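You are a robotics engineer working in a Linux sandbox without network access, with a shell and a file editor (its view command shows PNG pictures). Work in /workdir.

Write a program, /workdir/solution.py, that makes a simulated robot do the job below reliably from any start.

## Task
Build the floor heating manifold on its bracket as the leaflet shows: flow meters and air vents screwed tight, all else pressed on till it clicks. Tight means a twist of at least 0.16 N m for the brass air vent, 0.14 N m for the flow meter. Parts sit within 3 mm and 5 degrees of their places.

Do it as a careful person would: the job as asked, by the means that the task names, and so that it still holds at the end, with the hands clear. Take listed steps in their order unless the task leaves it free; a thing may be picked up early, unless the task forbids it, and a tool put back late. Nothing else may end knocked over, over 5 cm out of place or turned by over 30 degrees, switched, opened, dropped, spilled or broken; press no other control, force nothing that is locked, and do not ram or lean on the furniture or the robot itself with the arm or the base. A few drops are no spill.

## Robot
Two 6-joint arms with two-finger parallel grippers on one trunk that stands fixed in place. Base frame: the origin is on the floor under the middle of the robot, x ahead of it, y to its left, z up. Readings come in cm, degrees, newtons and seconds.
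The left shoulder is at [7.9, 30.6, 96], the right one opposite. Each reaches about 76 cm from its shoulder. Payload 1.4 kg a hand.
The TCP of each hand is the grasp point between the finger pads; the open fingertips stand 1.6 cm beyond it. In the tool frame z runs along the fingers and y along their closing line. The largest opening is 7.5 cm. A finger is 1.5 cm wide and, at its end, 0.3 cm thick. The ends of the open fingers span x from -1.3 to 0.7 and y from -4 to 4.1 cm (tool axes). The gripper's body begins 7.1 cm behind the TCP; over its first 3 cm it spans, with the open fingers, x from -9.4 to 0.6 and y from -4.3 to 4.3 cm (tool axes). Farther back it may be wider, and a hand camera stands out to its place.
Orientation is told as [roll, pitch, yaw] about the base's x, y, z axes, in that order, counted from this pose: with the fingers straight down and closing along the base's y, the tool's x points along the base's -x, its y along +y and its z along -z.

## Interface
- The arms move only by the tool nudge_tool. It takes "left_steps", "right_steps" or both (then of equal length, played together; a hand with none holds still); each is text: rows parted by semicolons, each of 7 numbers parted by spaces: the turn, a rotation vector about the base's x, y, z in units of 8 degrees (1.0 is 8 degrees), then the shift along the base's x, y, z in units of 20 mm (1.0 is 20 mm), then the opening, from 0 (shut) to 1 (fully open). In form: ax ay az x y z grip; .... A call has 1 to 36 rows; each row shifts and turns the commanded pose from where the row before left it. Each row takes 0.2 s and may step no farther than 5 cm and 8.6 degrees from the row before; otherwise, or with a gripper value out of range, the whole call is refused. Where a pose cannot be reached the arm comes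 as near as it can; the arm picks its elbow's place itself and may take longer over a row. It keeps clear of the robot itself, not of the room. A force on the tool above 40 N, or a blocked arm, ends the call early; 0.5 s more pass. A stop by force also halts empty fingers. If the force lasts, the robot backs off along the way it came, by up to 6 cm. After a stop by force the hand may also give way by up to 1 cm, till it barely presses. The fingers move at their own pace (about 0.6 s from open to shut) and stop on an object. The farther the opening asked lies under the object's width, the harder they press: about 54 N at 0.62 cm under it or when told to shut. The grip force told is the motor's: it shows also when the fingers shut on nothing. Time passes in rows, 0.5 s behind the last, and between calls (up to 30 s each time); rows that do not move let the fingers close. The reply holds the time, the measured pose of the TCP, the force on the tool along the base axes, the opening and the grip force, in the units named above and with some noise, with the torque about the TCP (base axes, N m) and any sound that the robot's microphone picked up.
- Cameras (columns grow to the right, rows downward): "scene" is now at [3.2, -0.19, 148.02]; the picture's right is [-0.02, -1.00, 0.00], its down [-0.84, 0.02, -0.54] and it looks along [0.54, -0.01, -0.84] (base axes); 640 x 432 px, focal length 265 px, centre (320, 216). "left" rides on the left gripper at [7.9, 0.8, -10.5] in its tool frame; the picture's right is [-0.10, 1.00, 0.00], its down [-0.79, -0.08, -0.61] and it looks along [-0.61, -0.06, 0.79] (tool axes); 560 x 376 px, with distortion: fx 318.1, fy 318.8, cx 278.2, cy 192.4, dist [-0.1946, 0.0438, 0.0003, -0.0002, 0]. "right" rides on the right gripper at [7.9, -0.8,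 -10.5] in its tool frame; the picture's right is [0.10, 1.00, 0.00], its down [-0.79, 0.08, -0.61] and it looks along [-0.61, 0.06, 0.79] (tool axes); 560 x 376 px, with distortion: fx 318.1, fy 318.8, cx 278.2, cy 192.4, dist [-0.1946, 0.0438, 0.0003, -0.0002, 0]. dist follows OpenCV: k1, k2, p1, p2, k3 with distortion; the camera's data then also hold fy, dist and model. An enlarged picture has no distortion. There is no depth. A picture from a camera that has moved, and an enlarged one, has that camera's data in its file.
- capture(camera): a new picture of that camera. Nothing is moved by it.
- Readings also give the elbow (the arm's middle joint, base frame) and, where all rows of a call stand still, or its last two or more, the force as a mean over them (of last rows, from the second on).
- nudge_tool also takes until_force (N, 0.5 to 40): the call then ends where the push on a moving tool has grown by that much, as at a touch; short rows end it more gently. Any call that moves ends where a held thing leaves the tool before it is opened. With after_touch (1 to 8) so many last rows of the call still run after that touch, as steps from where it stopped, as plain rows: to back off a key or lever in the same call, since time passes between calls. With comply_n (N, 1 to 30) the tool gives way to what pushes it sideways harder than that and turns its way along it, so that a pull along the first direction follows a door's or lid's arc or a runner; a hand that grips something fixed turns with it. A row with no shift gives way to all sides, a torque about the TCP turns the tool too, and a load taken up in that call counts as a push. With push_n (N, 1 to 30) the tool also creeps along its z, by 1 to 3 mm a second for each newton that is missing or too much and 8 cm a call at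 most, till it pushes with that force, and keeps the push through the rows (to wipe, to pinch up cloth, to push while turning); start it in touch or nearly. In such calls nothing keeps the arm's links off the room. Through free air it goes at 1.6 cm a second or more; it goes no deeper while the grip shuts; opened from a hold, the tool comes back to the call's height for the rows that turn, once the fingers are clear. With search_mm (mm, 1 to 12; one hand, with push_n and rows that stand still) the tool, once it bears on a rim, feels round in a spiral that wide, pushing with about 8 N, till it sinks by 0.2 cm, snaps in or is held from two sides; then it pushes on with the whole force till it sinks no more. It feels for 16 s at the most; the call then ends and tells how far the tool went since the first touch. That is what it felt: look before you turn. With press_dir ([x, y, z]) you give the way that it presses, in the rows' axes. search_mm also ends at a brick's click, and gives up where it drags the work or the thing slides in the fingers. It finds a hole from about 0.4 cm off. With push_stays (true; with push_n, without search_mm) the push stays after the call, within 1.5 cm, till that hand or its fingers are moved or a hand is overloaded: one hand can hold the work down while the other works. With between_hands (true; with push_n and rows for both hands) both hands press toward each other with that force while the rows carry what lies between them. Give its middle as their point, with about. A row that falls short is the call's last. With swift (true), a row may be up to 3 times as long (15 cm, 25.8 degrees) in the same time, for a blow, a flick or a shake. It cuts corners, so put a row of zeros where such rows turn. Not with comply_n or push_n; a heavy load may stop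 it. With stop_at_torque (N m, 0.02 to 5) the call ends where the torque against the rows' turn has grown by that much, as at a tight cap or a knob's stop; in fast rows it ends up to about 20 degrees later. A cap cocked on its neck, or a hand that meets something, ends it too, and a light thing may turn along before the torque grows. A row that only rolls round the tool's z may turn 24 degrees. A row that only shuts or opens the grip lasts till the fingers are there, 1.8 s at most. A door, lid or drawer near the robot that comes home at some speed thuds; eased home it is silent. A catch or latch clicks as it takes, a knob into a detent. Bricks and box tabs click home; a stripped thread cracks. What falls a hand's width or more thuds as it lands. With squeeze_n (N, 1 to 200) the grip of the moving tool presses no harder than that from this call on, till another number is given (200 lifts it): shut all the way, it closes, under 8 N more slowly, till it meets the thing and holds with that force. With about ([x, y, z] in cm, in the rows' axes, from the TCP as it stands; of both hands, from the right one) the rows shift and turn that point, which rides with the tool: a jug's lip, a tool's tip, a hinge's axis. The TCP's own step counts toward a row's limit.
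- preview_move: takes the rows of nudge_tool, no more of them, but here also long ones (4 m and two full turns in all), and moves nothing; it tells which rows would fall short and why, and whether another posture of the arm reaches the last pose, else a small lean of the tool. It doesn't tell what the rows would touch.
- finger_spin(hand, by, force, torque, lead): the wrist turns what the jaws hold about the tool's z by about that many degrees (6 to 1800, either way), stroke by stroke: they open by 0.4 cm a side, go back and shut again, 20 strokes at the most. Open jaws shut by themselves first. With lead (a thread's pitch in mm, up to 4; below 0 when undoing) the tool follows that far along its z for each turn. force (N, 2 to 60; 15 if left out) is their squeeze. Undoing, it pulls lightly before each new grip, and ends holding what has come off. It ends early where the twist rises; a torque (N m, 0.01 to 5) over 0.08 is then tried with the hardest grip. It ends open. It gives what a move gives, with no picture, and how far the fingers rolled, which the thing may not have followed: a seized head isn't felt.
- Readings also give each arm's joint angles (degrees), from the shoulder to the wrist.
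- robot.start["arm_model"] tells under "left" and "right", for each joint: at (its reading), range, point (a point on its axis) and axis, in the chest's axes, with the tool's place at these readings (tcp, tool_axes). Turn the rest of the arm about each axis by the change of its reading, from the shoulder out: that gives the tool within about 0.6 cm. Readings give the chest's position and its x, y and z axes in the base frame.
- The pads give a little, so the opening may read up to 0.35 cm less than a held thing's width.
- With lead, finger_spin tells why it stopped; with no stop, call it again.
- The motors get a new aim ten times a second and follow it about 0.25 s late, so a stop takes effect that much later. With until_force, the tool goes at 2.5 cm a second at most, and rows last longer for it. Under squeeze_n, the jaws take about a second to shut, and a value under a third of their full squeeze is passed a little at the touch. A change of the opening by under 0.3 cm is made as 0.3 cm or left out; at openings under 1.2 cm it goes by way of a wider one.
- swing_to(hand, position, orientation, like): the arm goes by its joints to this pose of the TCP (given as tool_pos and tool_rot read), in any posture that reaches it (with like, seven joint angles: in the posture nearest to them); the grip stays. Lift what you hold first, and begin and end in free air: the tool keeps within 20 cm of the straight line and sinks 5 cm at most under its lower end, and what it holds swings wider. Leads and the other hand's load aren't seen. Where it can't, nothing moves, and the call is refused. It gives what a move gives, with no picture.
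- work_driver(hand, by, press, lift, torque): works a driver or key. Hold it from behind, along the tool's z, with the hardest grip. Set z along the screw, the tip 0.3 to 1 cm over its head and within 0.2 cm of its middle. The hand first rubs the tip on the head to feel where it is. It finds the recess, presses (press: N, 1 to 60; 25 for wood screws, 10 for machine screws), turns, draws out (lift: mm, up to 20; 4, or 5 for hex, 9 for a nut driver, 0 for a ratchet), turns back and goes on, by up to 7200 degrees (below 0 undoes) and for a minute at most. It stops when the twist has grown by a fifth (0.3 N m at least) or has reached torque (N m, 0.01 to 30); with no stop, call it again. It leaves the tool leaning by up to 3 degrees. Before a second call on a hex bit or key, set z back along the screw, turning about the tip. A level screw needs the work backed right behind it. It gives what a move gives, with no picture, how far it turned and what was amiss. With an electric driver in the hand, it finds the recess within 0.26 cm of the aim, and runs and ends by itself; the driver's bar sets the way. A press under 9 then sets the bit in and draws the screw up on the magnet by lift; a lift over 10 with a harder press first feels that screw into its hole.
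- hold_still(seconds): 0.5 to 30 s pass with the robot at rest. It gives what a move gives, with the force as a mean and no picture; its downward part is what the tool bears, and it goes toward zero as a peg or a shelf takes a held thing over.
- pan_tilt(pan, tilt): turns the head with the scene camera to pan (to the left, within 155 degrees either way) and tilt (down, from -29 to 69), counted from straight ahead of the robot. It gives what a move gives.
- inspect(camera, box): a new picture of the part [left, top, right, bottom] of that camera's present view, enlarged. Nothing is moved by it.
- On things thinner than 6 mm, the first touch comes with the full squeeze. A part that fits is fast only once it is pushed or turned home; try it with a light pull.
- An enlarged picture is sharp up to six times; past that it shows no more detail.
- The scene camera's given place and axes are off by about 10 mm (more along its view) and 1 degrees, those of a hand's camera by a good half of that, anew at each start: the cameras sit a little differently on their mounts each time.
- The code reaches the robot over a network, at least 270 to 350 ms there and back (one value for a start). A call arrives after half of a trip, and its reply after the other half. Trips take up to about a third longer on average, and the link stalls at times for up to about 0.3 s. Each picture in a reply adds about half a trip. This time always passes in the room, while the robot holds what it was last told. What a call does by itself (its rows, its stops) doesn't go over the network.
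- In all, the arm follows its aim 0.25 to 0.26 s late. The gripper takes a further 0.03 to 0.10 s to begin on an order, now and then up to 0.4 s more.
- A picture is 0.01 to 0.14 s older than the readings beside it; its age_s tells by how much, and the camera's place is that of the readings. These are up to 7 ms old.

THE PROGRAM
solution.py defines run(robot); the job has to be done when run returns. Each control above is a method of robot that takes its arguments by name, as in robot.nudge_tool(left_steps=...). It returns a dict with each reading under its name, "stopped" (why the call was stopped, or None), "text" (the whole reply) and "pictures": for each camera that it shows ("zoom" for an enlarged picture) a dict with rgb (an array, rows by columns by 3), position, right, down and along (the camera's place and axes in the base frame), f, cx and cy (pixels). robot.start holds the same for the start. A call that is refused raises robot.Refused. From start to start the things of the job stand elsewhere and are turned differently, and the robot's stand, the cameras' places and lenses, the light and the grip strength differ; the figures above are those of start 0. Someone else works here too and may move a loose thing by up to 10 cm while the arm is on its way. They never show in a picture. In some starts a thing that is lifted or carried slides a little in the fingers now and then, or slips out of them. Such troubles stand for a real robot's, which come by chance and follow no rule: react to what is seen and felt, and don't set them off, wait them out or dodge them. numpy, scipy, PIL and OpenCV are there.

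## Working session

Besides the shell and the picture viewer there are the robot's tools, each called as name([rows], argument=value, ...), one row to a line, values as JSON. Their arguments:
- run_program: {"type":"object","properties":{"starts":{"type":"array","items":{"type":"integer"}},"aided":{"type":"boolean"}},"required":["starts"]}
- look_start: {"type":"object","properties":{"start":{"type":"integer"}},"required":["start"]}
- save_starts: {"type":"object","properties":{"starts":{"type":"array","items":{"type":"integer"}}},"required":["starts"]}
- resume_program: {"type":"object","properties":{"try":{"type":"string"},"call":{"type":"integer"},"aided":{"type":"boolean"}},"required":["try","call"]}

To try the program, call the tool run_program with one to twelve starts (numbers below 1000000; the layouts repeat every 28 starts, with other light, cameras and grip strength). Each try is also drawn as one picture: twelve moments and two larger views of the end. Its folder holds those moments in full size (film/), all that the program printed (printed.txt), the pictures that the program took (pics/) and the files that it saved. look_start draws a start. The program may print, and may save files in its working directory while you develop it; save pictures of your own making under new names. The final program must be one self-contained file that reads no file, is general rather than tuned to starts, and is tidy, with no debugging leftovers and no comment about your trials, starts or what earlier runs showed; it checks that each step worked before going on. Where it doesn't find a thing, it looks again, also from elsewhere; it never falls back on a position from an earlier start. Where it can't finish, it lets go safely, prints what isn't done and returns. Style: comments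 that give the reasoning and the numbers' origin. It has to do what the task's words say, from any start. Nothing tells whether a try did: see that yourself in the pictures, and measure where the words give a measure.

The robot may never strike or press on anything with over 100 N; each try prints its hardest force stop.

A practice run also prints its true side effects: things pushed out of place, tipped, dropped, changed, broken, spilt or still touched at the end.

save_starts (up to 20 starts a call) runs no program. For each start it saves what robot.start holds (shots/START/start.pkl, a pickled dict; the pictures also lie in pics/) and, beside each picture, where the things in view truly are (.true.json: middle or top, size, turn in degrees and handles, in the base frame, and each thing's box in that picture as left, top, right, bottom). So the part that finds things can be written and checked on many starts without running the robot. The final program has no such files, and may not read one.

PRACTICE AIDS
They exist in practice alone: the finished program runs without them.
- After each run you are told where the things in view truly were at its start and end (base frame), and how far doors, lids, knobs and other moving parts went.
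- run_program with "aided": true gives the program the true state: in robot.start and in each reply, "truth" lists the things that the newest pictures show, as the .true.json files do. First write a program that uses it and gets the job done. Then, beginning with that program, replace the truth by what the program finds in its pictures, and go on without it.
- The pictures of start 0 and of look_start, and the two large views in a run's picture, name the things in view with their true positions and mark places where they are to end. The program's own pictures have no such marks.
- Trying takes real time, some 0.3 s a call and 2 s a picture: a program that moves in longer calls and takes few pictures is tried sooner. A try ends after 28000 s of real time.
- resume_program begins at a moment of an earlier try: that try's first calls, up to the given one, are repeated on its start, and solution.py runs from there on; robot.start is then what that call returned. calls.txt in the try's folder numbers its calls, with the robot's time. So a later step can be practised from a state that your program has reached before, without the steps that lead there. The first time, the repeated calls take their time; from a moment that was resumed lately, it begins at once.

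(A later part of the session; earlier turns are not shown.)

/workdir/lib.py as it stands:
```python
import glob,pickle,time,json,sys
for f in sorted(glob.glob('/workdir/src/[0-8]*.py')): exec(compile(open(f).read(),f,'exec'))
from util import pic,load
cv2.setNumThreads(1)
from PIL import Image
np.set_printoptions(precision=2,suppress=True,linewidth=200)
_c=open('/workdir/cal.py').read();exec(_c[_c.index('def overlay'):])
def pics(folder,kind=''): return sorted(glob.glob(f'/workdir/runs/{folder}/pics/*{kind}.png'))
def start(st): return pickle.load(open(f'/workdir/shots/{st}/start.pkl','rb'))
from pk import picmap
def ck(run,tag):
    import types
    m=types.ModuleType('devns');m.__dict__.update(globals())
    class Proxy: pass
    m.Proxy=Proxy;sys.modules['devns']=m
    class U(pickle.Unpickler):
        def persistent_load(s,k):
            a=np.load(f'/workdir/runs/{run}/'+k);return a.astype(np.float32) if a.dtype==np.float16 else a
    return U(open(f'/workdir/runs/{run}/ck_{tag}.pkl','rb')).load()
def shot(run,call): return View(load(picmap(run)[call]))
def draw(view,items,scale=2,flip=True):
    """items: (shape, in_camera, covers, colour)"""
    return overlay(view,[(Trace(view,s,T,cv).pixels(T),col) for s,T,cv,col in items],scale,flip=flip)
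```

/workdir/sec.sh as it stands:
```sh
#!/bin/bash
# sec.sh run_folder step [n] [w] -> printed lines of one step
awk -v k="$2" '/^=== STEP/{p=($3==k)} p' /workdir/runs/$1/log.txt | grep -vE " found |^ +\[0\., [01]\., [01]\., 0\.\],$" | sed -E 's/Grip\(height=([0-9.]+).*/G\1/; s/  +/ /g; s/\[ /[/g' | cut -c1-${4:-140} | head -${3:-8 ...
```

View /workdir/tmp/m.png

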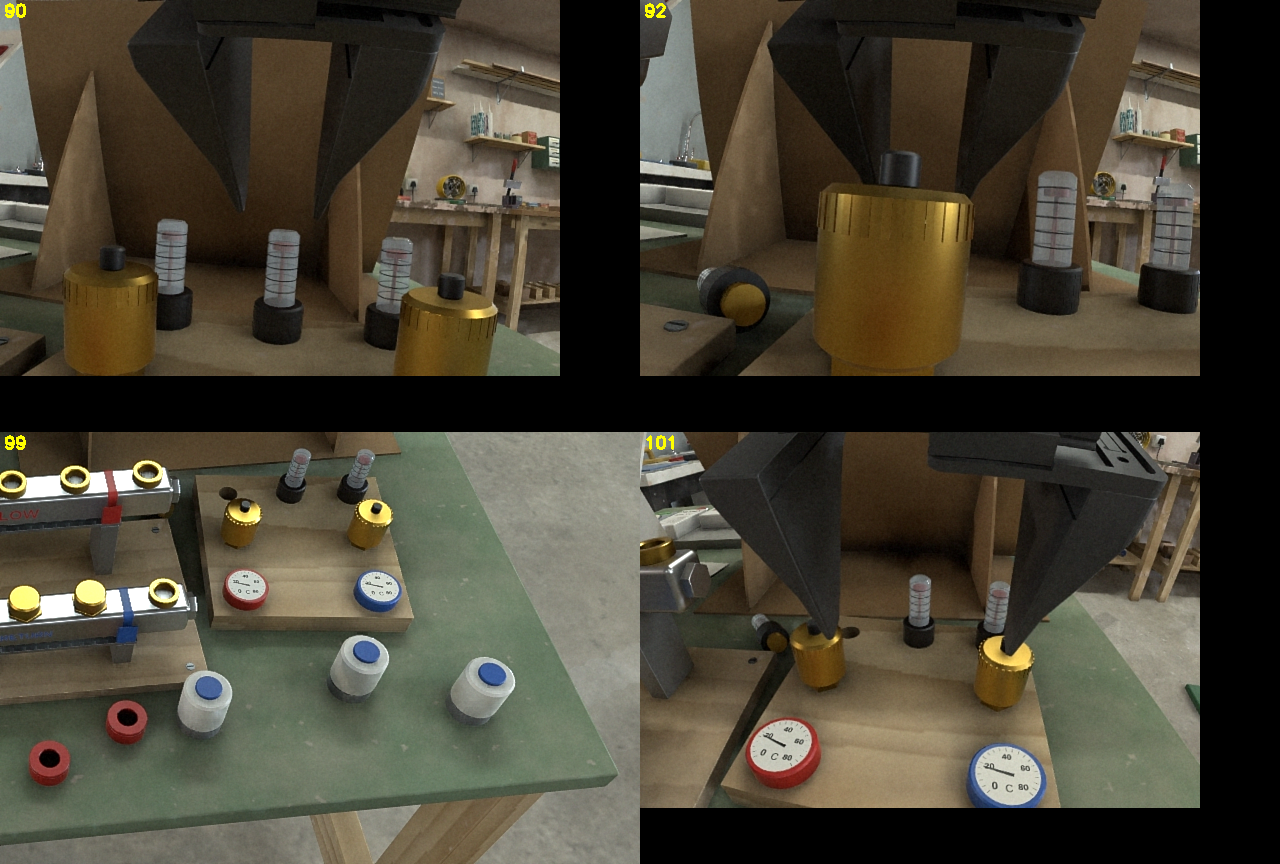

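```bash
cd /workdir; cat src/45_plan.py; cat src/40_arm.py
```

```text
# ---------------------------------------------------------------- choosing how to hold the hand, and ways through the room

TOE = np.array([0.5, 0.0, 1.6])                 # the fingertips' lowest corner when the hand is tilted
PAD = np.array([0.0, 0.0, 1.0])                 # the middle of the pads' ends
ENDWISE = [rot([0, -90, 0]) @ rot([0, 0, way]) for way in (-90, 90)]    # frames with their y along a part's axis

# A way to hold a part: a point of the tool goes so high over its foot and so far past its axis. Then the part's
# width there, and the squeeze in N (200 is the gripper's full force, which push fits need).
Grip = namedtuple('Grip', 'height past width squeeze point frame', defaults=[200, TOE, np.eye(4)])
GRIPS = {
    'blue bar': [Grip(BODY + 0.7, 0.2, 2.66)],  # by the middle boss, above its hexagon: the body is out of reach
    'red bar': [Grip(BODY + 0.15, 0.2, 2.56)],
    'flow meter': [Grip(1.15, 0.3, 2.54, 28), Grip(3.0, 0.5, 1.6, 20), Grip(4.3, 0.5, 1.6, 20)],
    'air vent': [Grip(2.1, 0.5, 3.24, 27), Grip(3.2, 0.4, 3.24, 27)],
    'collar': [Grip(0.3, 0.3, 3.3)],
    'valve head': [Grip(1.8, 0.6, 4.0), Grip(3.0, 0.5, 4.0)],
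    'blue thermometer': [Grip(2.25, 0.15, 4.0)],
    'red thermometer': [Grip(2.25, 0.15, 4.0)],
}


def pinches(*stations, length=None):
    """Gentle grips from any side at these (height, width), and from end to end if the part's length is given."""
    grips = [Grip(height, 0, width, 20, PAD) for height, width in stations]
    return grips + [Grip(0, 0, length, 20, PAD, pose([0, 0, length / 2], R)) for R in ENDWISE if length]


# A bar on its side can be shifted by its body, between the middle port and the next one toward the heavy nut.
BY_BODY = [Grip(0, 0, BODY, 200, np.array([0, 0, 1.3]), pose([0, 2.75, BODY / 2], R)) for R in ENDWISE]
# For a part that has fallen over: the grips to pick it up by, and the leans at which it can be laid down again.
# It rests at 0 or 90 degrees, or on two of its rims; from 100 it drops to 90 without toppling.
FALLEN = {
    'blue bar': (GRIPS['blue bar'] + BY_BODY, (0, -90, 90)),
    'red bar': (GRIPS['red bar'] + BY_BODY, (0, -90, 90)),
    'flow meter': (pinches((1.7, 2.54), (4.2, 1.6), length=6.4), (98,)),
    'air vent': (pinches((2.7, 3.24), (3.9, 3.24), length=5.8), (90, 100)),
    'collar': (pinches((0.7, 3.3), (1.1, 3.3), length=1.8), (0, 90, 100)),
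    'valve head': (pinches((2.2, 4.0), (3.6, 4.0), length=5.4), (0, 90, 100)),
    'blue thermometer': (pinches((2.2, 4.0), (2.8, 4.0)), (48, 90, 100)),
    'red thermometer': (pinches((2.2, 4.0), (2.8, 4.0)), (48, 90, 100)),
}
SPARE = 1.4                                     # the fingers open this much wider than the part
TILTS, AZIMUTHS = np.arange(20, 91, 5), np.arange(-120, 121, 7.5)


class Thing:
    """Something on the table."""

    def __init__(self, name, T, level=False, shape=None):
        self.name, self.pose, self.shape = name, T, shape or SHAPES[name]
        self.level = level                      # it stands upright at a height that is known
        self.aloft = False                      # it has been lifted, and not yet set down or into a hole
        self.caught = False                     # its thread has caught, or it has clicked
        self.fixed = False                      # it is known to stay where it is

    def middle(self):
        return self.shape.middle(self.pose)

    def stands_in(self, seat):
        return norm((self.pose - seat)[:2, 3]) < 1 and -1 < (self.pose - seat)[2, 3] < 6 and lean_of(self.pose) < 25


def chain_of(*corners, step=0.8):
    """Points along the lines from each corner to the next."""
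    corners = np.array(corners, float)
    return np.vstack([np.linspace(a, b, int(norm(b - a) / step) + 2) for a, b in zip(corners, corners[1:])])


def hand_points(arm, width):
    """Points on the hand in the tool's frame: those of the fingers' ends, and those of all the rest."""
    finger = np.vstack([chain_of((0.58, 0, -7), (0.58, 0, 1.6), (-0.6, 0, 1.6), (-2.05, 0, 0), (-4.1, 0.2, -2.3), step=0.5),
                        chain_of((0.58, 0.22, 1.6), (0.58, 0.7, -1.2), (0.6, 2.25, -5), (0.6, 2.25, -7), step=0.5),
                        chain_of((-4.1, 0.4, -2.3), (-7, 0.6, -4), (-9.4, 0.6, -4.6), (-9.4, 2.2, -7))]) + [0, width / 2, 0]
    fingers = np.vstack([finger, finger * [1, -1, 1]])
    ends = (fingers[:, 0] > -3) & (fingers[:, 2] > -4)
    # The camera is a cube of 2.2 cm on a stalk; it is kept clear both where it is said to be and where it seems to be.
    cube = list(product((-1.2, 0, 1.2), (-1.2, 0, 1.2), (-2.3, -1.1, 0.1)))
    body = [chain_of((x, -4.5, z), (x, 4.5, z), step=1.5) for x in (0.7, -9.4) for z in (-7, -10)]
    body += [chain_of((0, 0, -11), (8, 0, -11))] + [carry(mount, cube) for mount in (arm.mount, camera_mount(arm.side))]
    return fingers[ends], np.vstack([fingers[~ends], *body])


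def room(points, things, far=3.0):
    """How far these points stay from the things, if that is less than far."""
    least = far
    for thing in things:
        local, (low, high) = carry(inv(thing.pose), points), thing.shape.bounds()
        near = np.all((local > low - least) & (local < high + least), axis=1) if least > 0 else []
        if np.any(near):
            least = min(least, thing.shape.distance(local[near]).min())
    return least


def wrist_room(arm, T, things):
    """The same for the motors of the gripper and the wrist and for the forearm's end, taken as balls of 4 cm radius."""
    P, points, _ = arm.chain.frames(arm.joints_for(T, 1))
    elbow, hinge, motor = carry(T @ inv(P), points[2:5])
    wrist = carry(T @ inv(arm.chain.tool), arm.chain.wrist)
    middles = [wrist + 4.5 * T[:3, 2], wrist, wrist + 1.5 * (motor - wrist), hinge, hinge + 8 * unit(elbow - hinge)]
    return room(np.array(middles), things, 7) - 4


def grip_pose(foot, grip, azimuth, tilt):
    """The tool's pose on a part with this foot; the azimuth counts from the part's x."""
    R, way = attitude(azimuth, tilt), [np.copysign(1, tilt), 1, 1]     # tilted backward, the heel takes the toe's part
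    return foot @ grip.frame @ pose(rot([0, 0, azimuth]) @ (np.array([grip.past, 0, grip.height]) * way) - R @ (grip.point * way), R)


def opening_for(width):
    return min(width + SPARE, OPENING)


def ease(arm, T):
    """The least angle by which the joints stay within their useful ranges at this pose."""
    q = arm.joints_for(T, 1)
    limits = arm.chain.limits.copy()
    limits[2, 0] = STRAIGHT + 11
    limits[4] = 10, 170                         # beyond these, the wrist's pitch and roll axes nearly line up
    return float(np.minimum(q - limits[:, 0], limits[:, 1] - q).min())


def comforts(arm, foot, grip, rise, things, tilts=TILTS, azimuths=AZIMUTHS, looking=True):
    """For each tilt and azimuth, how well the hand can hold a part with this foot, and up to rise above it:
    1 with all the margins wished for, and 0 if not at all."""
    fingers, body = hand_points(arm, opening_for(grip.width))
    sight = chain_of(arm.mount[:3, 3], TOE, step=1.5)[:-2]
    things = [thing for thing in things if room(foot[None, :3, 3], [thing], 28) < 28]
    # The toe is meant to come close to what the part stands on, or to the body of a bar.
    lowered = [Thing(thing.name, thing.pose @ pose(-0.4 * UP) if thing.pose is foot else lifted(thing.pose, -0.4))
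               for thing in things]
    table = np.zeros((len(tilts), len(azimuths)))
    for i, j in np.ndindex(table.shape):
        T = grip_pose(foot, grip, azimuths[j], tilts[i])
        least = (carry(T, body)[:, 2].min() - TABLE - 0.3) / 1.5
        if least > 0:
            least = min(least, ease(arm, lifted(T, rise)) / 20)
        if least > 0:
            least = min(least, ease(arm, T) / 20, (room(carry(T, body), things) - 0.3) / 1.5)
        if least > 0:
            least = min(least, (room(carry(T, fingers), lowered) - 0.2) / 0.4)
        if least > 0:
            least = min(least, (wrist_room(arm, T, things) - 0.3) / 1.5)
        if least > 0 and looking:
            least = min(least, max(0.15, 0.3 + room(carry(T, sight), things)))
        snagged = least > 0 and any(norm(gap(T, snag) / [4, 4, 4, 12, 12, 12]) < 1 for snag in arm.snags)
        table[i, j] = np.clip(least, 0, 1) * (0.3 if snagged else 1)
    return table


# ---------------------------------------------------------------- moving an arm, and knowing where it truly is

OPENING = 7.5                                   # the gripper's largest opening
STRAIGHT = 14                                   # the elbow's reading when the arm is stretched out
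DRAG = np.array([0.08, 0.35, 0.15, 0.6, 0.55, 0.55])    # degrees that friction keeps each joint behind its aim
SAG = np.array([1, 2, 4, 4.5, 3, 4.5])          # the most that a joint lags in free air, beyond that
STIFFNESS = np.array([230, 330, 310, 11.8, 10, 10])     # N m per radian with which each joint seeks its aim
DROOP = np.array([0, -0.012, 0, -0.04, 0, 0])   # degrees that the hand's weight bends a joint, per cm of lever
FLEX = np.array([0, 2, 2, 50, 50, 0]) * 1e-4    # the same for a load, per N cm
# What may differ between the read and the true pose, as standard deviations: the joints' zeros, their droop,
# the arm's stand, the hand on its wrist, and a rest that holds only near the posture where it was seen.
ERRORS = np.r_[0.7, 0.7, 0.7, 2.0, 2.0, 2.0, 0, 0.01, 0.01, 0.02, 0.02, 0,
               1.2, 1.2, 0.3, 0.4, 0.4, 1.0, 0.05, 0.05, 0.05, 0.2, 0.2, 0.2, 0.07, 0.07, 0.05, 0.15, 0.15, 0.15]


class Trouble(Exception):
    """A step did not go as meant; the text says what was seen."""


class Arm:
    """One arm with its hand and camera. Poses given to and by it are true ones, as far as its pictures have told."""

    def __init__(self, robot, side):
        self.robot, self.side, self.reply = robot, side, robot.start
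        self.chain = Chain(robot.start['arm_model'][side], np.array(robot.start['chest position']))
        self.aim = self.goal = self.joints()
        self.limits = self.chain.limits + [1, -1]
        self.limits[2, 0] = STRAIGHT + 1
        self.bias, self.way = np.zeros(6), np.zeros(6)
        self.opening, self.squeeze = min(self.width(), OPENING), 200
        self.first_view = View(robot.start['pictures'][side])
        self.told_mount = inv(self.chain.forward(self.aim)) @ self.first_view.read
        self.mount = camera_mount(side)
        self.held, self.hold = None, None      # the thing in the fingers, and its pose in the tool's frame
        self.heard = ''                         # the sounds during its moves, since this was last cleared
        self.load = 0.0                         # the weight that hangs on the fingers (N)
        self.snags = []                         # the poses at which something has stopped it
        self.lost = False                       # since a stop, it is not known just where its command is
        self.errors, self.cov, self.seen_at = np.zeros(len(ERRORS)), np.diag(ERRORS ** 2), self.aim

    # ---- readings

    def joints(self):
        """The joint angles, which are read to 0.1 degree, refined by the TCP, which is read to 0.1 mm."""
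        q = np.array(self.reply[self.side + '_joint angles'])[self.chain.moving]
        at = self.chain.forward(q)[:3, 3]
        return q + np.degrees(np.linalg.pinv(self.chain.levers(q, at)[:, :3].T)
                              @ (self.reply[self.side + '_tool_pos'] - at))

    def width(self):
        return self.reply[self.side + '_gripper_width']

    def force(self):
        return np.array(self.reply.get(self.side + '_mean force', self.reply[self.side + '_force']))

    def twist(self, point):
        """The torque on the tool (N m) about the upright through this point."""
        lever = (self.here()[:3, 3] - point) / 100
        return self.reply[self.side + '_torque'][2] + np.cross(lever, self.force())[2]

    def listen(self, reply):
        self.heard += ' '.join(line for line in reply['text'].split('\n') if line.startswith('heard'))
        return reply

    def clicked(self):
        return 'snap' in self.heard or 'click' in self.heard

    def here(self):
        return self.pose_at(self.joints())

    # ---- the true pose: a Kalman filter over ERRORS, fed by pictures of things that stand fixed

    def fading(self, q):
        """How much of each error carries over from the last picture's posture to q."""
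        return np.r_[np.ones(len(ERRORS) - 6), np.full(6, np.exp(-norm(q - self.seen_at) / 60))]

    def pose_at(self, q, errors=None):
        zeros, droop, stand, wrist, rest = (self.errors * self.fading(q) if errors is None else errors).reshape(5, 6)
        T, points, axes = self.chain.frames(q)
        levers = np.cross(axes, carry(T, [-3, 0, -13]) - points)[:, 2]      # of the hand's centre of mass
        bend = (DROOP + droop) * levers - self.load * FLEX * np.cross(axes, T[:3, 3] - points)[:, 2]
        T = nudged(self.chain.forward(q + zeros + bend), stand, (55, 0, 80))
        return nudged(T @ nudged(np.eye(4), wrist), rest)

    def joints_for(self, T, rounds=3):
        """The joint readings at which the tool truly is at T, or as near to it as the arm stretches."""
        q = self.chain.inverse(T)
        for _ in range(rounds):
            q = self.chain.inverse(T @ inv(self.pose_at(q)) @ self.chain.forward(q))
        return q

    def outlook(self, q):
        """The errors carried over to q, their covariance, and how the pose depends on them."""
        fading = self.fading(q)
        errors = self.errors * fading
        cov = self.cov * np.outer(fading, fading) + np.diag(ERRORS ** 2 * (1 - fading ** 2))
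        T = self.pose_at(q, errors)
        slopes = np.array([gap(self.pose_at(q, errors + step), T) for step in 1e-3 * np.eye(len(errors))]).T / 1e-3
        return errors, cov, slopes

    def doubt(self, q):
        """The standard deviations of the true pose at q."""
        _, cov, slopes = self.outlook(q)
        return np.sqrt(np.diag(slopes @ cov @ slopes.T))

    def learn(self, q, T, noise):
        """Takes in that the tool was seen at T, with this covariance, when the joints read q."""
        errors, cov, slopes = self.outlook(q)
        gain = cov @ slopes.T @ np.linalg.inv(slopes @ cov @ slopes.T + noise)
        self.errors = errors + gain @ gap(T, self.pose_at(q, errors))
        self.cov, self.seen_at = cov - gain @ slopes @ cov, q

    def look(self, thing=None):
        """A picture of the hand's camera, enlarged round a thing if one is given, and the joint readings at it."""
        if thing:
            seen = carry(inv(self.here() @ self.mount) @ thing.pose, thing.shape.middle())
            box = self.first_view.box_round(seen, 1.5 * (thing.shape.size() + 2))
            picture = self.listen(self.robot.inspect(camera=self.side, box=box))['pictures']['zoom']
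        else:
            picture = self.listen(self.robot.capture(camera=self.side))['pictures'][self.side]
        view = View(picture)
        return view, self.chain.inverse(view.read @ inv(self.told_mount))

    # ---- moving

    def send(self, aims, rest=0, **options):
        """Commands these joint angles, a row each, and then so many rows of rest."""
        rows, T = [], self.chain.forward(self.aim)
        for aim in aims:
            step = gap(self.chain.forward(aim), T)
            parts = int(max(norm(step[:3]) / 4.9, norm(step[3:]) / 8.5)) + 1       # a row's limits
            rows += [np.r_[step[3:] / 8, step[:3] / 2] / parts] * parts
            self.aim, T = aim, self.chain.forward(aim)
        rows = [' '.join('%.5f' % v for v in (*row, self.opening / OPENING)) for row in rows + [np.zeros(6)] * rest]
        for i in range(0, len(rows), 36):
            try:
                self.reply = self.listen(self.robot.nudge_tool(**{self.side + '_steps': ';'.join(rows[i:i + 36])},
                                                               squeeze_n=self.squeeze, **options))
                short = 'out of reach' in self.reply['text']
                stopped, self.lost = self.reply['stopped'] or (aims and short and 'fell short of a row'), self.lost or short
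            except self.robot.Refused as refusal:
                stopped = 'refused: %s' % refusal
            if stopped:
                self.goal, self.lost = self.joints(), True
                self.snags += [self.here()] if 'force' in stopped or 'blocked' in stopped else []
                raise Trouble('%s arm %s' % (self.side, stopped))
        if self.held and self.width() < 1:      # the thinnest grip is 1.6 cm wide
            raise Trouble('the %s has left the fingers' % self.held.name)

    def jump(self, q):
        """Commands these joint angles outright, not as a step from the last command."""
        T, like = self.chain.forward(q), np.zeros(len(self.reply[self.side + '_joint angles']))
        like[self.chain.moving] = q
        angles = Rotation.from_matrix(T[:3, :3] @ FINGERS_DOWN.T).as_euler('xyz', degrees=True)
        with suppress(self.robot.Refused):
            self.reply = self.listen(self.robot.swing_to(
                hand=self.side, position=T[:3, 3].tolist(), orientation=angles.tolist(), like=like.tolist()))
            self.lost = bool(self.reply['stopped'])
        self.aim = self.goal = self.joints() if self.lost else q
        self.bias, self.way = np.zeros(6), np.zeros(6)

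    def follow(self, path, push=(0, 0, 0), rest=2, **options):
        """Leads the joints along path, aiming ahead by their drag, and by what makes the tool push (N) at the end."""
        if self.lost:
            # A stop puts the command where the tool was, but that springs on by some degrees before it is read.
            self.jump(self.joints())
        aims = []
        for q in path:
            self.way = np.clip(self.way + (q - self.goal) / 0.04, -1, 1)
            self.goal = q
            aims.append(np.clip(q + self.bias + DRAG * self.way + self.strain(q, self.load * UP + push), *self.limits.T))
        self.send(aims, rest, **options)

    def strain(self, q, force):
        """How far beyond q the joints must aim for the fingertips to exert this force (N)."""
        levers = self.chain.levers(q, carry(self.chain.forward(q), [0, 0, 1]))[:, :3] / 100
        return np.degrees(levers @ force / STIFFNESS)

    def paced(self, path_at, pace):
        """Rows along a path given from 0 to 1, with at most pace cm or twice that in degrees, easing in and out."""
        marks = [self.chain.forward(path_at(s)) for s in np.linspace(0, 1, 5)]
        length = sum(max(norm(step[:3]), norm(step[3:]) / 2) for step in map(gap, marks[1:], marks))
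        count = int(1.4 * length / pace) + 1
        share = np.arange(1, count + 1) / count
        return [path_at(s) for s in share - 0.4 * np.sin(2 * np.pi * share) / (2 * np.pi)]

    def within_reach(self, T):
        """The joint angles for T. At the end of its reach the hand may nod about its fingertips by a few degrees."""
        for nod in sorted(np.arange(-6, 6.1, 0.5), key=abs):
            q = self.joints_for(T @ nudged(np.eye(4), np.r_[0, 0, 0, 0, nod, 0], [0, 0, 1]))
            if q[2] > STRAIGHT + 4 and np.all(q > self.limits[:, 0]) and np.all(q < self.limits[:, 1]):
                return q
        raise Trouble('%s arm cannot reach %s' % (self.side, T[:3, 3].round(1)))

    def straight(self, goal, pace=2.0, start=None):
        """Joint angles for rows along the straight line to the goal."""
        start = self.pose_at(self.goal) if start is None else start
        step = gap(goal, start)
        return self.paced(lambda s: self.within_reach(nudged(start, s * step)), pace)

    def toward(self, goal, pace=2.0):
        """The same, but only as far as the arm reaches."""
        start = self.pose_at(self.goal)
        for share in (1, 0.75, 0.5, 0.25):
            with suppress(Trouble):
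                return self.straight(nudged(start, share * gap(goal, start)), pace)
        return []

    def swing(self, start, end, pace):
        """Joint angles for rows that turn the wrist's joints evenly. The others lead the TCP on an even spiral round
        the shoulder, which keeps it as far from the robot's body as the ends are."""
        base = self.chain.points[0]
        first, last = (self.chain.forward(q)[:3, 3] - base for q in (start, end))
        turn = turn_about(UP, first, last) * UP

        def at(share):
            q = start + share * (end - start)
            target = base + rot(share * turn) @ ((1 - share) * first + share * rot(-turn) @ last)
            for _ in range(3):
                tcp = self.chain.forward(q)[:3, 3]
                q[:3] += np.degrees(np.linalg.solve(self.chain.levers(q, tcp)[:3, :3].T, target - tcp))
                q[2] = max(q[2], min(start[2], end[2], STRAIGHT + 15))
            return q

        return self.paced(at, pace)

    def move(self, path, rest=2):
        """Follows a path through free air. About half of what the joints then lack is sag, and is aimed off."""
        self.follow(path, rest=rest)
        if rest:
            q = self.joints()
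            self.bias, self.goal = np.clip(self.bias + 0.45 * (self.goal - q), -SAG, SAG), q

    def hand(self, opening, squeeze=200):
        self.opening, self.squeeze = opening, squeeze
        self.send([], rest=1)
```

```bash
cd /workdir; ./sec.sh 051_start73 3 90 170
```

```text
=== STEP 3 flow meter middle socket
[204 443] plan 0.81 right flow meter [61.57 -22.07] 0.0 (4.3, 0.5, 1.6) 55 37.5 45.0 0.0
[207 456] thing flow meter 0.88 76 [-0.01 -0.26 -0. 0. -0. 0. ]
[209 459] thing flow meter 0.76 96 [0.02 0.11 -0. -0.01 -0.01 -0. ]
[212 463] thing flow meter 0.72 213 [0.06 -0.17 0. -0.01 -0. -0. ]
[215 467] thing flow meter 0.78 170 [-0. -0.01 -0.01 0. -0.01 0. ]
[217 469] thing flow meter 0.74 168 [-0. -0.02 0. 0.01 0.01 0. ]
[218 472] width 1.5
[223 482] held 0.61 0.77 SLID [-0.08 0. -0.13 -0.15 0.03 0.22]
[223 482] hand 0.78 886 [-0.16 -0.08 0. 0.07 -0.15 -0.01]
[223 482] off [-0.15 -0.1 0.19 0.11 0.11 0.09]
[225 484] held 0.78 0.78 [0. -0. -0.01 -0.03 0.02 0.04]
[225 484] hand 0.78 878 [-0.01 -0.1 0.04 0.13 -0.09 -0.02]
[225 484] off [-0.06 -0.04 0.14 -0.03 0.14 -0.02]
[228 488] held 0.82 0.81 [-0.01 -0. 0.01 0.01 -0.03 -0.03]
[228 488] hand 0.76 1003 [0.03 -0.13 0.09 0.09 -0.2 -0.24]
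[228 488] gauge [0.1 -0.18 0.72 -0.02 -0.22 -0.46] by joints [0.01 -0.09 0.67] [-1.79 -1.03 -0.01]
[230 496] held 0.77 0.8 [0.04 -0. 0.04 0.18 -0.03 -0.27]
[230 496] hand 0.76 1028 [0.04 -0.11 -0. 0.11 -0.1 -0.11]
[230 496] gauge [-0.03 -0.02 0.53 0.36 0.14 0.25] by joints [-0.13 0.05 0.54] [2.48 0.8 3.06]
[234 503] held 0.78 0.79 [0.05 -0. 0. -0.07 -0.05 0.08]
[234 503] hand 0.76 826 [-0.23 -0.2 -0.26 0.17 0.28 -0.13]
[234 503] gauge [0.08 -0.1 0.49 0.26 -0.15 -0.11] by joints [0.29 0.11 0.75] [5.93 2.56 -2.56]
[238 510] stroke right 1.0 60 67.5 -15.0
[240 514] hand 0.79 1351 [0.04 0.15 -0.05 0.06 0.02 0.07]
[242 517] hand 0.75 1335 [-0. 0.06 0.21 0.08 -0.08 0. ]
[244 520] hand 0.31 1625 [-0.01 -0.08 0.04 0.01 -0.51 -0.02]
[247 526] width 2.49
[248 530] turned 83.85 False 0.06 2.49
[254 540] width 2.5
[255 544] turned 84.86 False 0.05 2.5
[260 554] width 2.52
[261 557] turned 85.17 False 0.05 2.52
[268 569] width 2.5
 [269] SAID ['stopped in row 11 (right hand): the torque grew by the amount asked; the commanded pose is now the measured one']
[269 572] turned 71.22 True -0.21 2.5
[275 582] width 2.52
 [276] SAID ['stopped in row 5 (right hand): the held thing left the tool; the commanded pose is now the measured one']
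flow meter, middle socket: right arm stopped in row 5 (right hand): the held thing left the tool; the commanded pose is now the measured one
 [277] SAID ["right hand out of reach, approached as far as the arm can: row 1 (row 1: the arm can't take that pose from this posture; short by 0.0 cm and 3.0 degrees)"]
[277 0] state ('right_tool_pos', [60.89, -1.37, 85.19]) ('right_force', [-5.8, -0.9, 4.2]) ('right_mean force', [-6.72, -0.89, 3.24]) ('right_finger_force', 0.0) ('right_
[284 596] stroke right 1.0 60 67.5 -15.0
[286 605] hand 0.77 1348 [0.02 -0.02 -0. 0.11 -0.04 0.11]
[288 608] hand 0.77 1436 [-0.02 0.04 0.09 0.06 -0.07 0.01]
[290 612] hand 0.31 1597 [-0.02 -0.07 0.12 -0.12 0.14 0.04]
[293 618] width 2.5
[294 622] turned 85.26 False 0.0 2.5
[299 631] width 2.52
[300 634] turned 84.73 False -0.03 2.52
[304 642] width 2.52
[305 646] turned 82.14 False 0.08 2.49
[309 654] width 2.5
 [310] SAID ['stopped in row 6 (right hand): the force on the tool passed its limit at 40 N (the readings are from after the stop); the commanded pose is now the measured
[310 0] state ('right_tool_pos', [65.41, -1.29, 89.46]) ('right_force', [-9.6, -5.8, 2.3]) ('right_finger_force', 23.7) ('right_joint angles', [21.2, 54.0, 0.0, 66.0, -0.
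flow meter, middle socket: right arm stopped in row 6 (right hand): the force on the tool passed its limit at 40 N (the readings are from after the stop); the commanded p
[318 668] stroke right 1.0 60 67.5 -15.0
[320 676] hand 0.77 1349 [-0.02 0.01 -0. 0.09 -0. 0.14]
[322 679] hand 0.77 1377 [-0.02 0.05 0.07 0.03 -0.07 0.02]
[324 682] hand 0.3 1666 [-0.01 -0.09 -0.02 0.08 -0.11 -0.17]
[327 688] width 2.49
[328 692] turned 85.83 False -0.01 2.5
[334 703] width 2.52
 [335] SAID ['stopped in row 5 (right hand): the held thing left the tool; the commanded pose is now the measured one']
flow meter, middle socket: right arm stopped in row 5 (right hand): the held thing left the tool; the commanded pose is now the measured one
FAILED 3 flow meter 274 s [62.5, -1.5] t0 z86.0
CHECKPOINT 3 340
=== STEP 3 flow meter middle socket
[535 1153] stroke left 1.0 65 22.5 -30.0
[538 1166] hand 0.78 1262 [-0.02 -0.11 0.07 -0.08 -0.16 -0.27]
[540 1169] hand 0.74 1453 [-0.1 -0.17 0.01 -0.19 -0.04 -0.27]
[542 1172] hand 0.75 1512 [-0.01 0.06 0. -0.03 -0.05 -0.13]
[546 1179] width 2.5
[547 1182] turned 52.36 False 0.03 2.5
[551 1190] width 2.5
[552 1193] turned 52.25 False 0.05 2.5
[556 1200] width 2.48
[557 1203] turned 52.38 False 0.09 2.48
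[561 1210] width 2.49
[562 1213] turned 52.16 False 0.04 2.49
[566 1221] width 2.5
[567 1224] turned 52.21 False 0.04 2.5
[571 1231] width 2.48
[572 1234] turned 52.3 False 0.05 2.49
[576 1242] width 2.48
[577 1244] turned 52.06 False 0.07 2.49
[581 1252] width 2.5
 [582] SAID ['stopped in row 5 (left hand): the torque grew by the amount asked; the commanded pose is now the measured one']
[582 1254] turned 25.95 True -0.3 2.5
[587 1261] width 2.5
 [588] SAID ['stopped in row 3 (left hand): the torque grew by the amount asked; the commanded pose is now the measured one']
```

```bash
cd /workdir; grep -h "state" runs/051_start73/log.txt | cut -c1-420; grep -h "state" runs/051_start60/log.txt | cut -c1-420; cat sd.py; python sd.py 051_start73 245 276 | cut -c1-200; python pk.py 051_start73 2 1 240 242 244 288
```

```text
[277 0] state ('right_tool_pos', [60.89, -1.37, 85.19]) ('right_force', [-5.8, -0.9, 4.2]) ('right_mean force', [-6.72, -0.89, 3.24]) ('right_finger_force', 0.0) ('right_joint angles', [25.2, 51.9, 0.0, 71.0, 7.7, 80.3, -3.7])
[310 0] state ('right_tool_pos', [65.41, -1.29, 89.46]) ('right_force', [-9.6, -5.8, 2.3]) ('right_finger_force', 23.7) ('right_joint angles', [21.2, 54.0, 0.0, 66.0, -0.9, 68.0, -13.6])
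[642 0] state ('right_tool_pos', [60.52, -8.55, 85.4]) ('right_force', [-8.6, -1.6, 7.0]) ('right_mean force', [-30.47, -6.11, 21.78]) ('right_finger_force', 0.0) ('right_joint angles', [23.2, 49.4, 0.0, 69.9, 20.2, 97.3, 4.0])
[911 0] state ('right_tool_pos', [63.46, -7.5, 93.38]) ('right_force', [3.0, 0.5, 0.1]) ('right_mean force', [2.08, 1.0, -0.03]) ('right_finger_force', 59.2) ('right_joint angles', [21.6, 64.2, 0.0, 22.8, 53.8, 90.4, -1.8])
[860 0] state ('left_tool_pos', [61.3, 10.0, 90.33]) ('left_force', [-6.9, 10.5, 5.7]) ('left_finger_force', 59.0) ('left_joint angles', [10.0, 42.6, 0.0, 104.0, -46.3, 50.3, -9.7])
[887 0] state ('left_tool_pos', [61.2, 9.86, 90.29]) ('left_force', [-12.4, 10.7, 6.8]) ('left_finger_force', 59.0) ('left_joint angles', [15.1, 39.6, 0.0, 110.6, -51.6, 70.7, -6.5])
"""sd.py run first last : the moves of these calls"""
from lib import *
S=pickle.load(open(f'runs/{sys.argv[1]}/sends.pkl','rb'));c=ck(sys.argv[1],sorted(f[f.rfind('ck_')+3:-4] for f in glob.glob(f'runs/{sys.argv[1]}/ck_*'))[0])
np.set_printoptions(precision=1)
for s in S:
    if int(sys.argv[2])<=s['call']<=int(sys.argv[3]):
        ch=c.arms[s['side']].chain;e=gap(ch.forward(s['q']),ch.forward(s['goal']))
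        print(s['call'],s['side'][0],[x for x in s['caller'] if x not in('follow','move','_send2')][-1],len(s['aims']),s['rest'],'goal',s['goal'],'q-goal',s['q']-s['goal'],'bias',s['bias'],'err',e,'F',s['force'])
245 r settle 2 2 goal [ 17.6  69.6  34.1  33.9  48.6 -31.6] q-goal [ 0.1 -1.7  1.9 -1.8  0.  -0.1] bias [ 0.1 -0.4 -0.2 -0.2 -0.4 -0.8] err [ 0.2  0.1  1.   0.5 -1.6  0.1] F [-2.3 -0.5  0.3]
246 r settle 2 2 goal [ 17.6  69.6  34.1  33.9  48.6 -31.6] q-goal [-0.  -0.5  0.8 -0.8  0.   0. ] bias [ 0.1  0.3 -1.1  0.7 -0.4 -0.8] err [ 0.1 -0.   0.2  0.1 -0.4 -0.1] F [-0.3  0.3  0.6]
247 r hand 0 1 goal [ 17.6  69.2  34.9  33.1  48.6 -31.6] q-goal [-0.3  1.3 -2.4  0.6 -0.1  0.2] bias [ 0.1  0.5 -1.4  1.  -0.5 -0.8] err [ 0.5 -0.2 -0.   0.3 -0.2 -0.3] F [ 0.  -0.1  0.6]
248 r turn 11 2 goal [ 34.4  68.8  35.3  33.8 131.1  29.5] q-goal [ 0.   2.8 -3.2  7.  -1.9  0.2] bias [ 0.1  0.5 -1.4  1.  -0.5 -0.8] err [-1.6 -0.5 -2.4 -2.3  6.2  1.1] F [-1.4 -0.7 -0.9]
249 r hand 0 1 goal [ 34.4  68.8  35.3  33.8 131.1  29.5] q-goal [ 0.1  1.5 -1.9  2.2 -0.1  0.2] bias [ 0.1  0.5 -1.4  1.  -0.5 -0.8] err [-0.3 -0.1 -0.8 -0.8  1.5  0. ] F [2.6 2.2 0.3]
250 r screw 11 0 goal [ 17.6  69.6  34.1  33.9  48.6 -31.6] q-goal [ 0.   0.1  0.4 -1.   0.7  1.5] bias [ 0.1  0.5 -1.4  1.  -0.5 -0.8] err [ 0.2 -0.  -0.2  0.1  0.5 -1.3] F [-2.5 -0.4  0.6]
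251 r settle 1 2 goal [ 17.6  69.6  34.1  33.9  48.6 -31.6] q-goal [-0.   0.6 -0.4  1.1 -0.1  0. ] bias [ 0.1  0.5 -1.4  1.  -0.5 -0.8] err [-0.3 -0.1 -0.6 -0.3  1.2  0. ] F [ 3.8  1.2 -0.3]
252 r settle 2 2 goal [ 17.6  69.6  34.1  33.9  48.6 -31.6] q-goal [-0.1 -0.9  1.2 -1.5  0.  -0.3] bias [ 0.1  0.3 -1.2  0.5 -0.4 -0.8] err [ 0.3 -0.   0.5  0.3 -1.4  0.1] F [ 0.1  0.1 -0.7]
253 r settle 2 2 goal [ 17.6  69.6  34.1  33.9  48.6 -31.6] q-goal [ 0.1  0.  -0.2 -0.1 -0.   0.3] bias [ 0.1  0.7 -1.8  1.2 -0.4 -0.7] err [ 0.   0.1  0.1  0.2 -0.  -0.1] F [-1.8 -0.8  0.8]
254 r hand 0 1 goal [ 17.7  69.7  33.9  33.8  48.6 -31.3] q-goal [-0.1  0.   0.2 -0.7  1.  -0.2] bias [ 0.1  0.7 -1.7  1.3 -0.4 -0.8] err [ 0.4 -0.2 -0.1 -0.6 -0.9 -0.6] F [0.5 0.  0.3]
255 r turn 11 2 goal [ 34.4  68.8  35.3  33.8 131.1  29.5] q-goal [ 0.1  2.6 -1.7  6.5 -1.3 -0.3] bias [ 0.1  0.7 -1.7  1.3 -0.4 -0.8] err [-1.9 -0.8 -3.  -3.6  6.8  1.1] F [-3.4 -2.3 -4.5]
256 r hand 0 1 goal [ 34.4  68.8  35.3  33.8 131.1  29.5] q-goal [ 0.   1.3 -1.5  2.2 -0.2 -0.1] bias [ 0.1  0.7 -1.7  1.3 -0.4 -0.8] err [-0.4 -0.2 -0.9 -1.1  1.7  0.2] F [ 3.8  3.  -1. ]
257 r screw 11 0 goal [ 17.6  69.6  34.1  33.9  48.6 -31.6] q-goal [-0.   0.8 -0.3 -0.   0.   0.7] bias [ 0.1  0.7 -1.7  1.3 -0.4 -0.8] err [-0.1 -0.  -0.6  0.   1.  -0.4] F [ 1.8  1.7 -0.3]
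258 r settle 1 2 goal [ 17.6  69.6  34.1  33.9  48.6 -31.6] q-goal [-0.1  0.6 -0.3  0.9 -0.3  0. ] bias [ 0.1  0.7 -1.7  1.3 -0.4 -0.8] err [-0.3 -0.1 -0.6 -0.2  1.2  0.1] F [ 4.   1.3 -0.3]
259 r settle 2 2 goal [ 17.6  69.6  34.1  33.9  48.6 -31.6] q-goal [ 0.1 -0.6  1.4 -1.2  0.1 -0.3] bias [ 0.1  0.4 -1.6  0.9 -0.3 -0.8] err [ 0.   0.1 -0.  -0.  -0.6  0.2] F [ 0.4 -0.2 -1.2]
260 r hand 0 1 goal [ 17.7  69.   35.5  32.7  48.7 -31.9] q-goal [ 0.  -0.9  0.6 -1.4  1.2  0.1] bias [ 0.1  0.7 -2.2  1.4 -0.4 -0.7] err [ 0.6 -0.1  0.8 -0.3 -1.8 -0.8] F [ 1.9  0.6 -0.4]
261 r turn 11 2 goal [ 34.4  68.8  35.3  33.8 131.1  29.5] q-goal [ 0.   2.9 -2.   7.4 -1.5 -0. ] bias [ 0.1  0.7 -2.2  1.4 -0.4 -0.7] err [-2.  -0.9 -3.2 -3.7  7.4  1. ] F [-2.6 -1.3 -1.4]
262 r hand 0 1 goal [ 34.4  68.8  35.3  33.8 131.1  29.5] q-goal [-0.   1.2 -2.1  2.2  0.   0.3] bias [ 0.1  0.7 -2.2  1.4 -0.4 -0.7] err [-0.2 -0.1 -0.4 -0.5  1.  -0.2] F [ 3.5  2.6 -1.9]
263 r screw 11 0 goal [ 17.6  69.6  34.1  33.9  48.6 -31.6] q-goal [ 0.1  0.2  0.3 -0.8  0.9  1.6] bias [ 0.1  0.7 -2.2  1.4 -0.4 -0.7] err [ 0.1 -0.  -0.4 -0.1  0.8 -1.5] F [1.2 1.6 0.2]
264 r settle 1 2 goal [ 17.6  69.6  34.1  33.9  48.6 -31.6] q-goal [0.  0.1 0.1 0.6 0.2 0.3] bias [ 0.1  0.7 -2.2  1.4 -0.4 -0.7] err [-0.2 -0.1 -0.3 -0.3  1.  -0.3] F [ 4.2  1.2 -0.2]
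265 r settle 1 2 goal [ 17.6  69.6  34.1  33.9  48.6 -31.6] q-goal [-0.1  0.2 -1.  -0.1 -0.3  0. ] bias [ 0.1  0.6 -2.2  1.1 -0.5 -0.9] err [ 0.3  0.   0.5  0.5 -0.8  0.1] F [ 3.8  1.1 -0.1]
266 r settle 1 2 goal [ 17.6  69.6  34.1  33.9  48.6 -31.6] q-goal [ 0.1 -0.7  0.8 -0.5  0.2 -0.3] bias [ 0.1  0.6 -1.8  1.2 -0.3 -0.9] err [ 0.   0.   0.3 -0.1 -0.6  0.1] F [ 0.5 -0.1 -0.3]
267 r settle 1 2 goal [ 17.6  69.6  34.1  33.9  48.6 -31.6] q-goal [-0.2  0.7 -1.4  0.7 -0.3 -0.1] bias [ 0.1  0.9 -2.2  1.4 -0.4 -0.7] err [ 0.1 -0.1 -0.   0.2  0.1  0.1] F [ 0.  -0.1 -0. ]
268 r hand 0 1 goal [ 17.4  70.4  32.7  34.6  48.3 -31.7] q-goal [-0.1 -0.7  1.7 -1.6  0.7  0.1] bias [ 0.1  0.5 -1.5  1.1 -0.3 -0.7] err [ 0.2 -0.2 -0.1 -0.3 -0.7 -0.6] F [0.7 0.  0.2]
269 r turn 11 2 goal [ 32.9  58.4  55.6  18.5 120.9  19.2] q-goal [0. 0. 0. 0. 0. 0.] bias [ 0.1  0.5 -1.5  1.1 -0.3 -0.7] err [0. 0. 0. 0. 0. 0.] F [-4.8 -1.1  6.1]
270 r hand 0 1 goal [ 32.9  58.4  55.6  18.5 120.9  19.2] q-goal [-0.3 -0.1  0.4 -0.3 -2.  -2.5] bias [ 0.1  0.5 -1.5  1.1 -0.3 -0.7] err [-0.   0.  -0.3 -0.9  1.   2.6] F [-3.4 -1.9 -0. ]
272 r screw 9 0 goal [ 17.6  69.6  34.1  33.9  48.6 -31.6] q-goal [-0.   1.2 -0.6  1.1 -0.1  0.4] bias [0. 0. 0. 0. 0. 0.] err [-0.4 -0.1 -1.1 -0.3  1.9 -0.2] F [ 3.4  0.7 -1. ]
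273 r settle 1 2 goal [ 17.6  69.6  34.1  33.9  48.6 -31.6] q-goal [-0.1  0.6 -0.4  0.9 -0.2  0.1] bias [0. 0. 0. 0. 0. 0.] err [-0.2 -0.1 -0.5 -0.2  1.1 -0. ] F [ 3.9  1.1 -0.1]
274 r settle 2 2 goal [ 17.6  69.6  34.1  33.9  48.6 -31.6] q-goal [ 0.   0.3 -0.5  0.   0.  -0.2] bias [ 0.  -0.3  0.2 -0.4  0.1 -0. ] err [ 0.1  0.   0.   0.  -0.3  0.1] F [ 2.4  0.2 -0.6]
275 r hand 0 1 goal [ 17.6  69.9  33.6  33.9  48.6 -31.8] q-goal [ 0.  -0.2  0.2 -1.1  1.5  0.5] bias [ 0.  -0.4  0.4 -0.4  0.1  0. ] err [ 0.5 -0.2  0.2 -0.6 -1.  -1.3] F [ 2.9  1.  -0.3]
276 r turn 11 2 goal [24.7 52.  70.7  3.3 83.6 -4.5] q-goal [0. 0. 0. 0. 0. 0.] bias [ 0.  -0.4  0.4 -0.4  0.1  0. ] err [0. 0. 0. 0. 0. 0.] F [-5.3 -1.3 -0.6]
```

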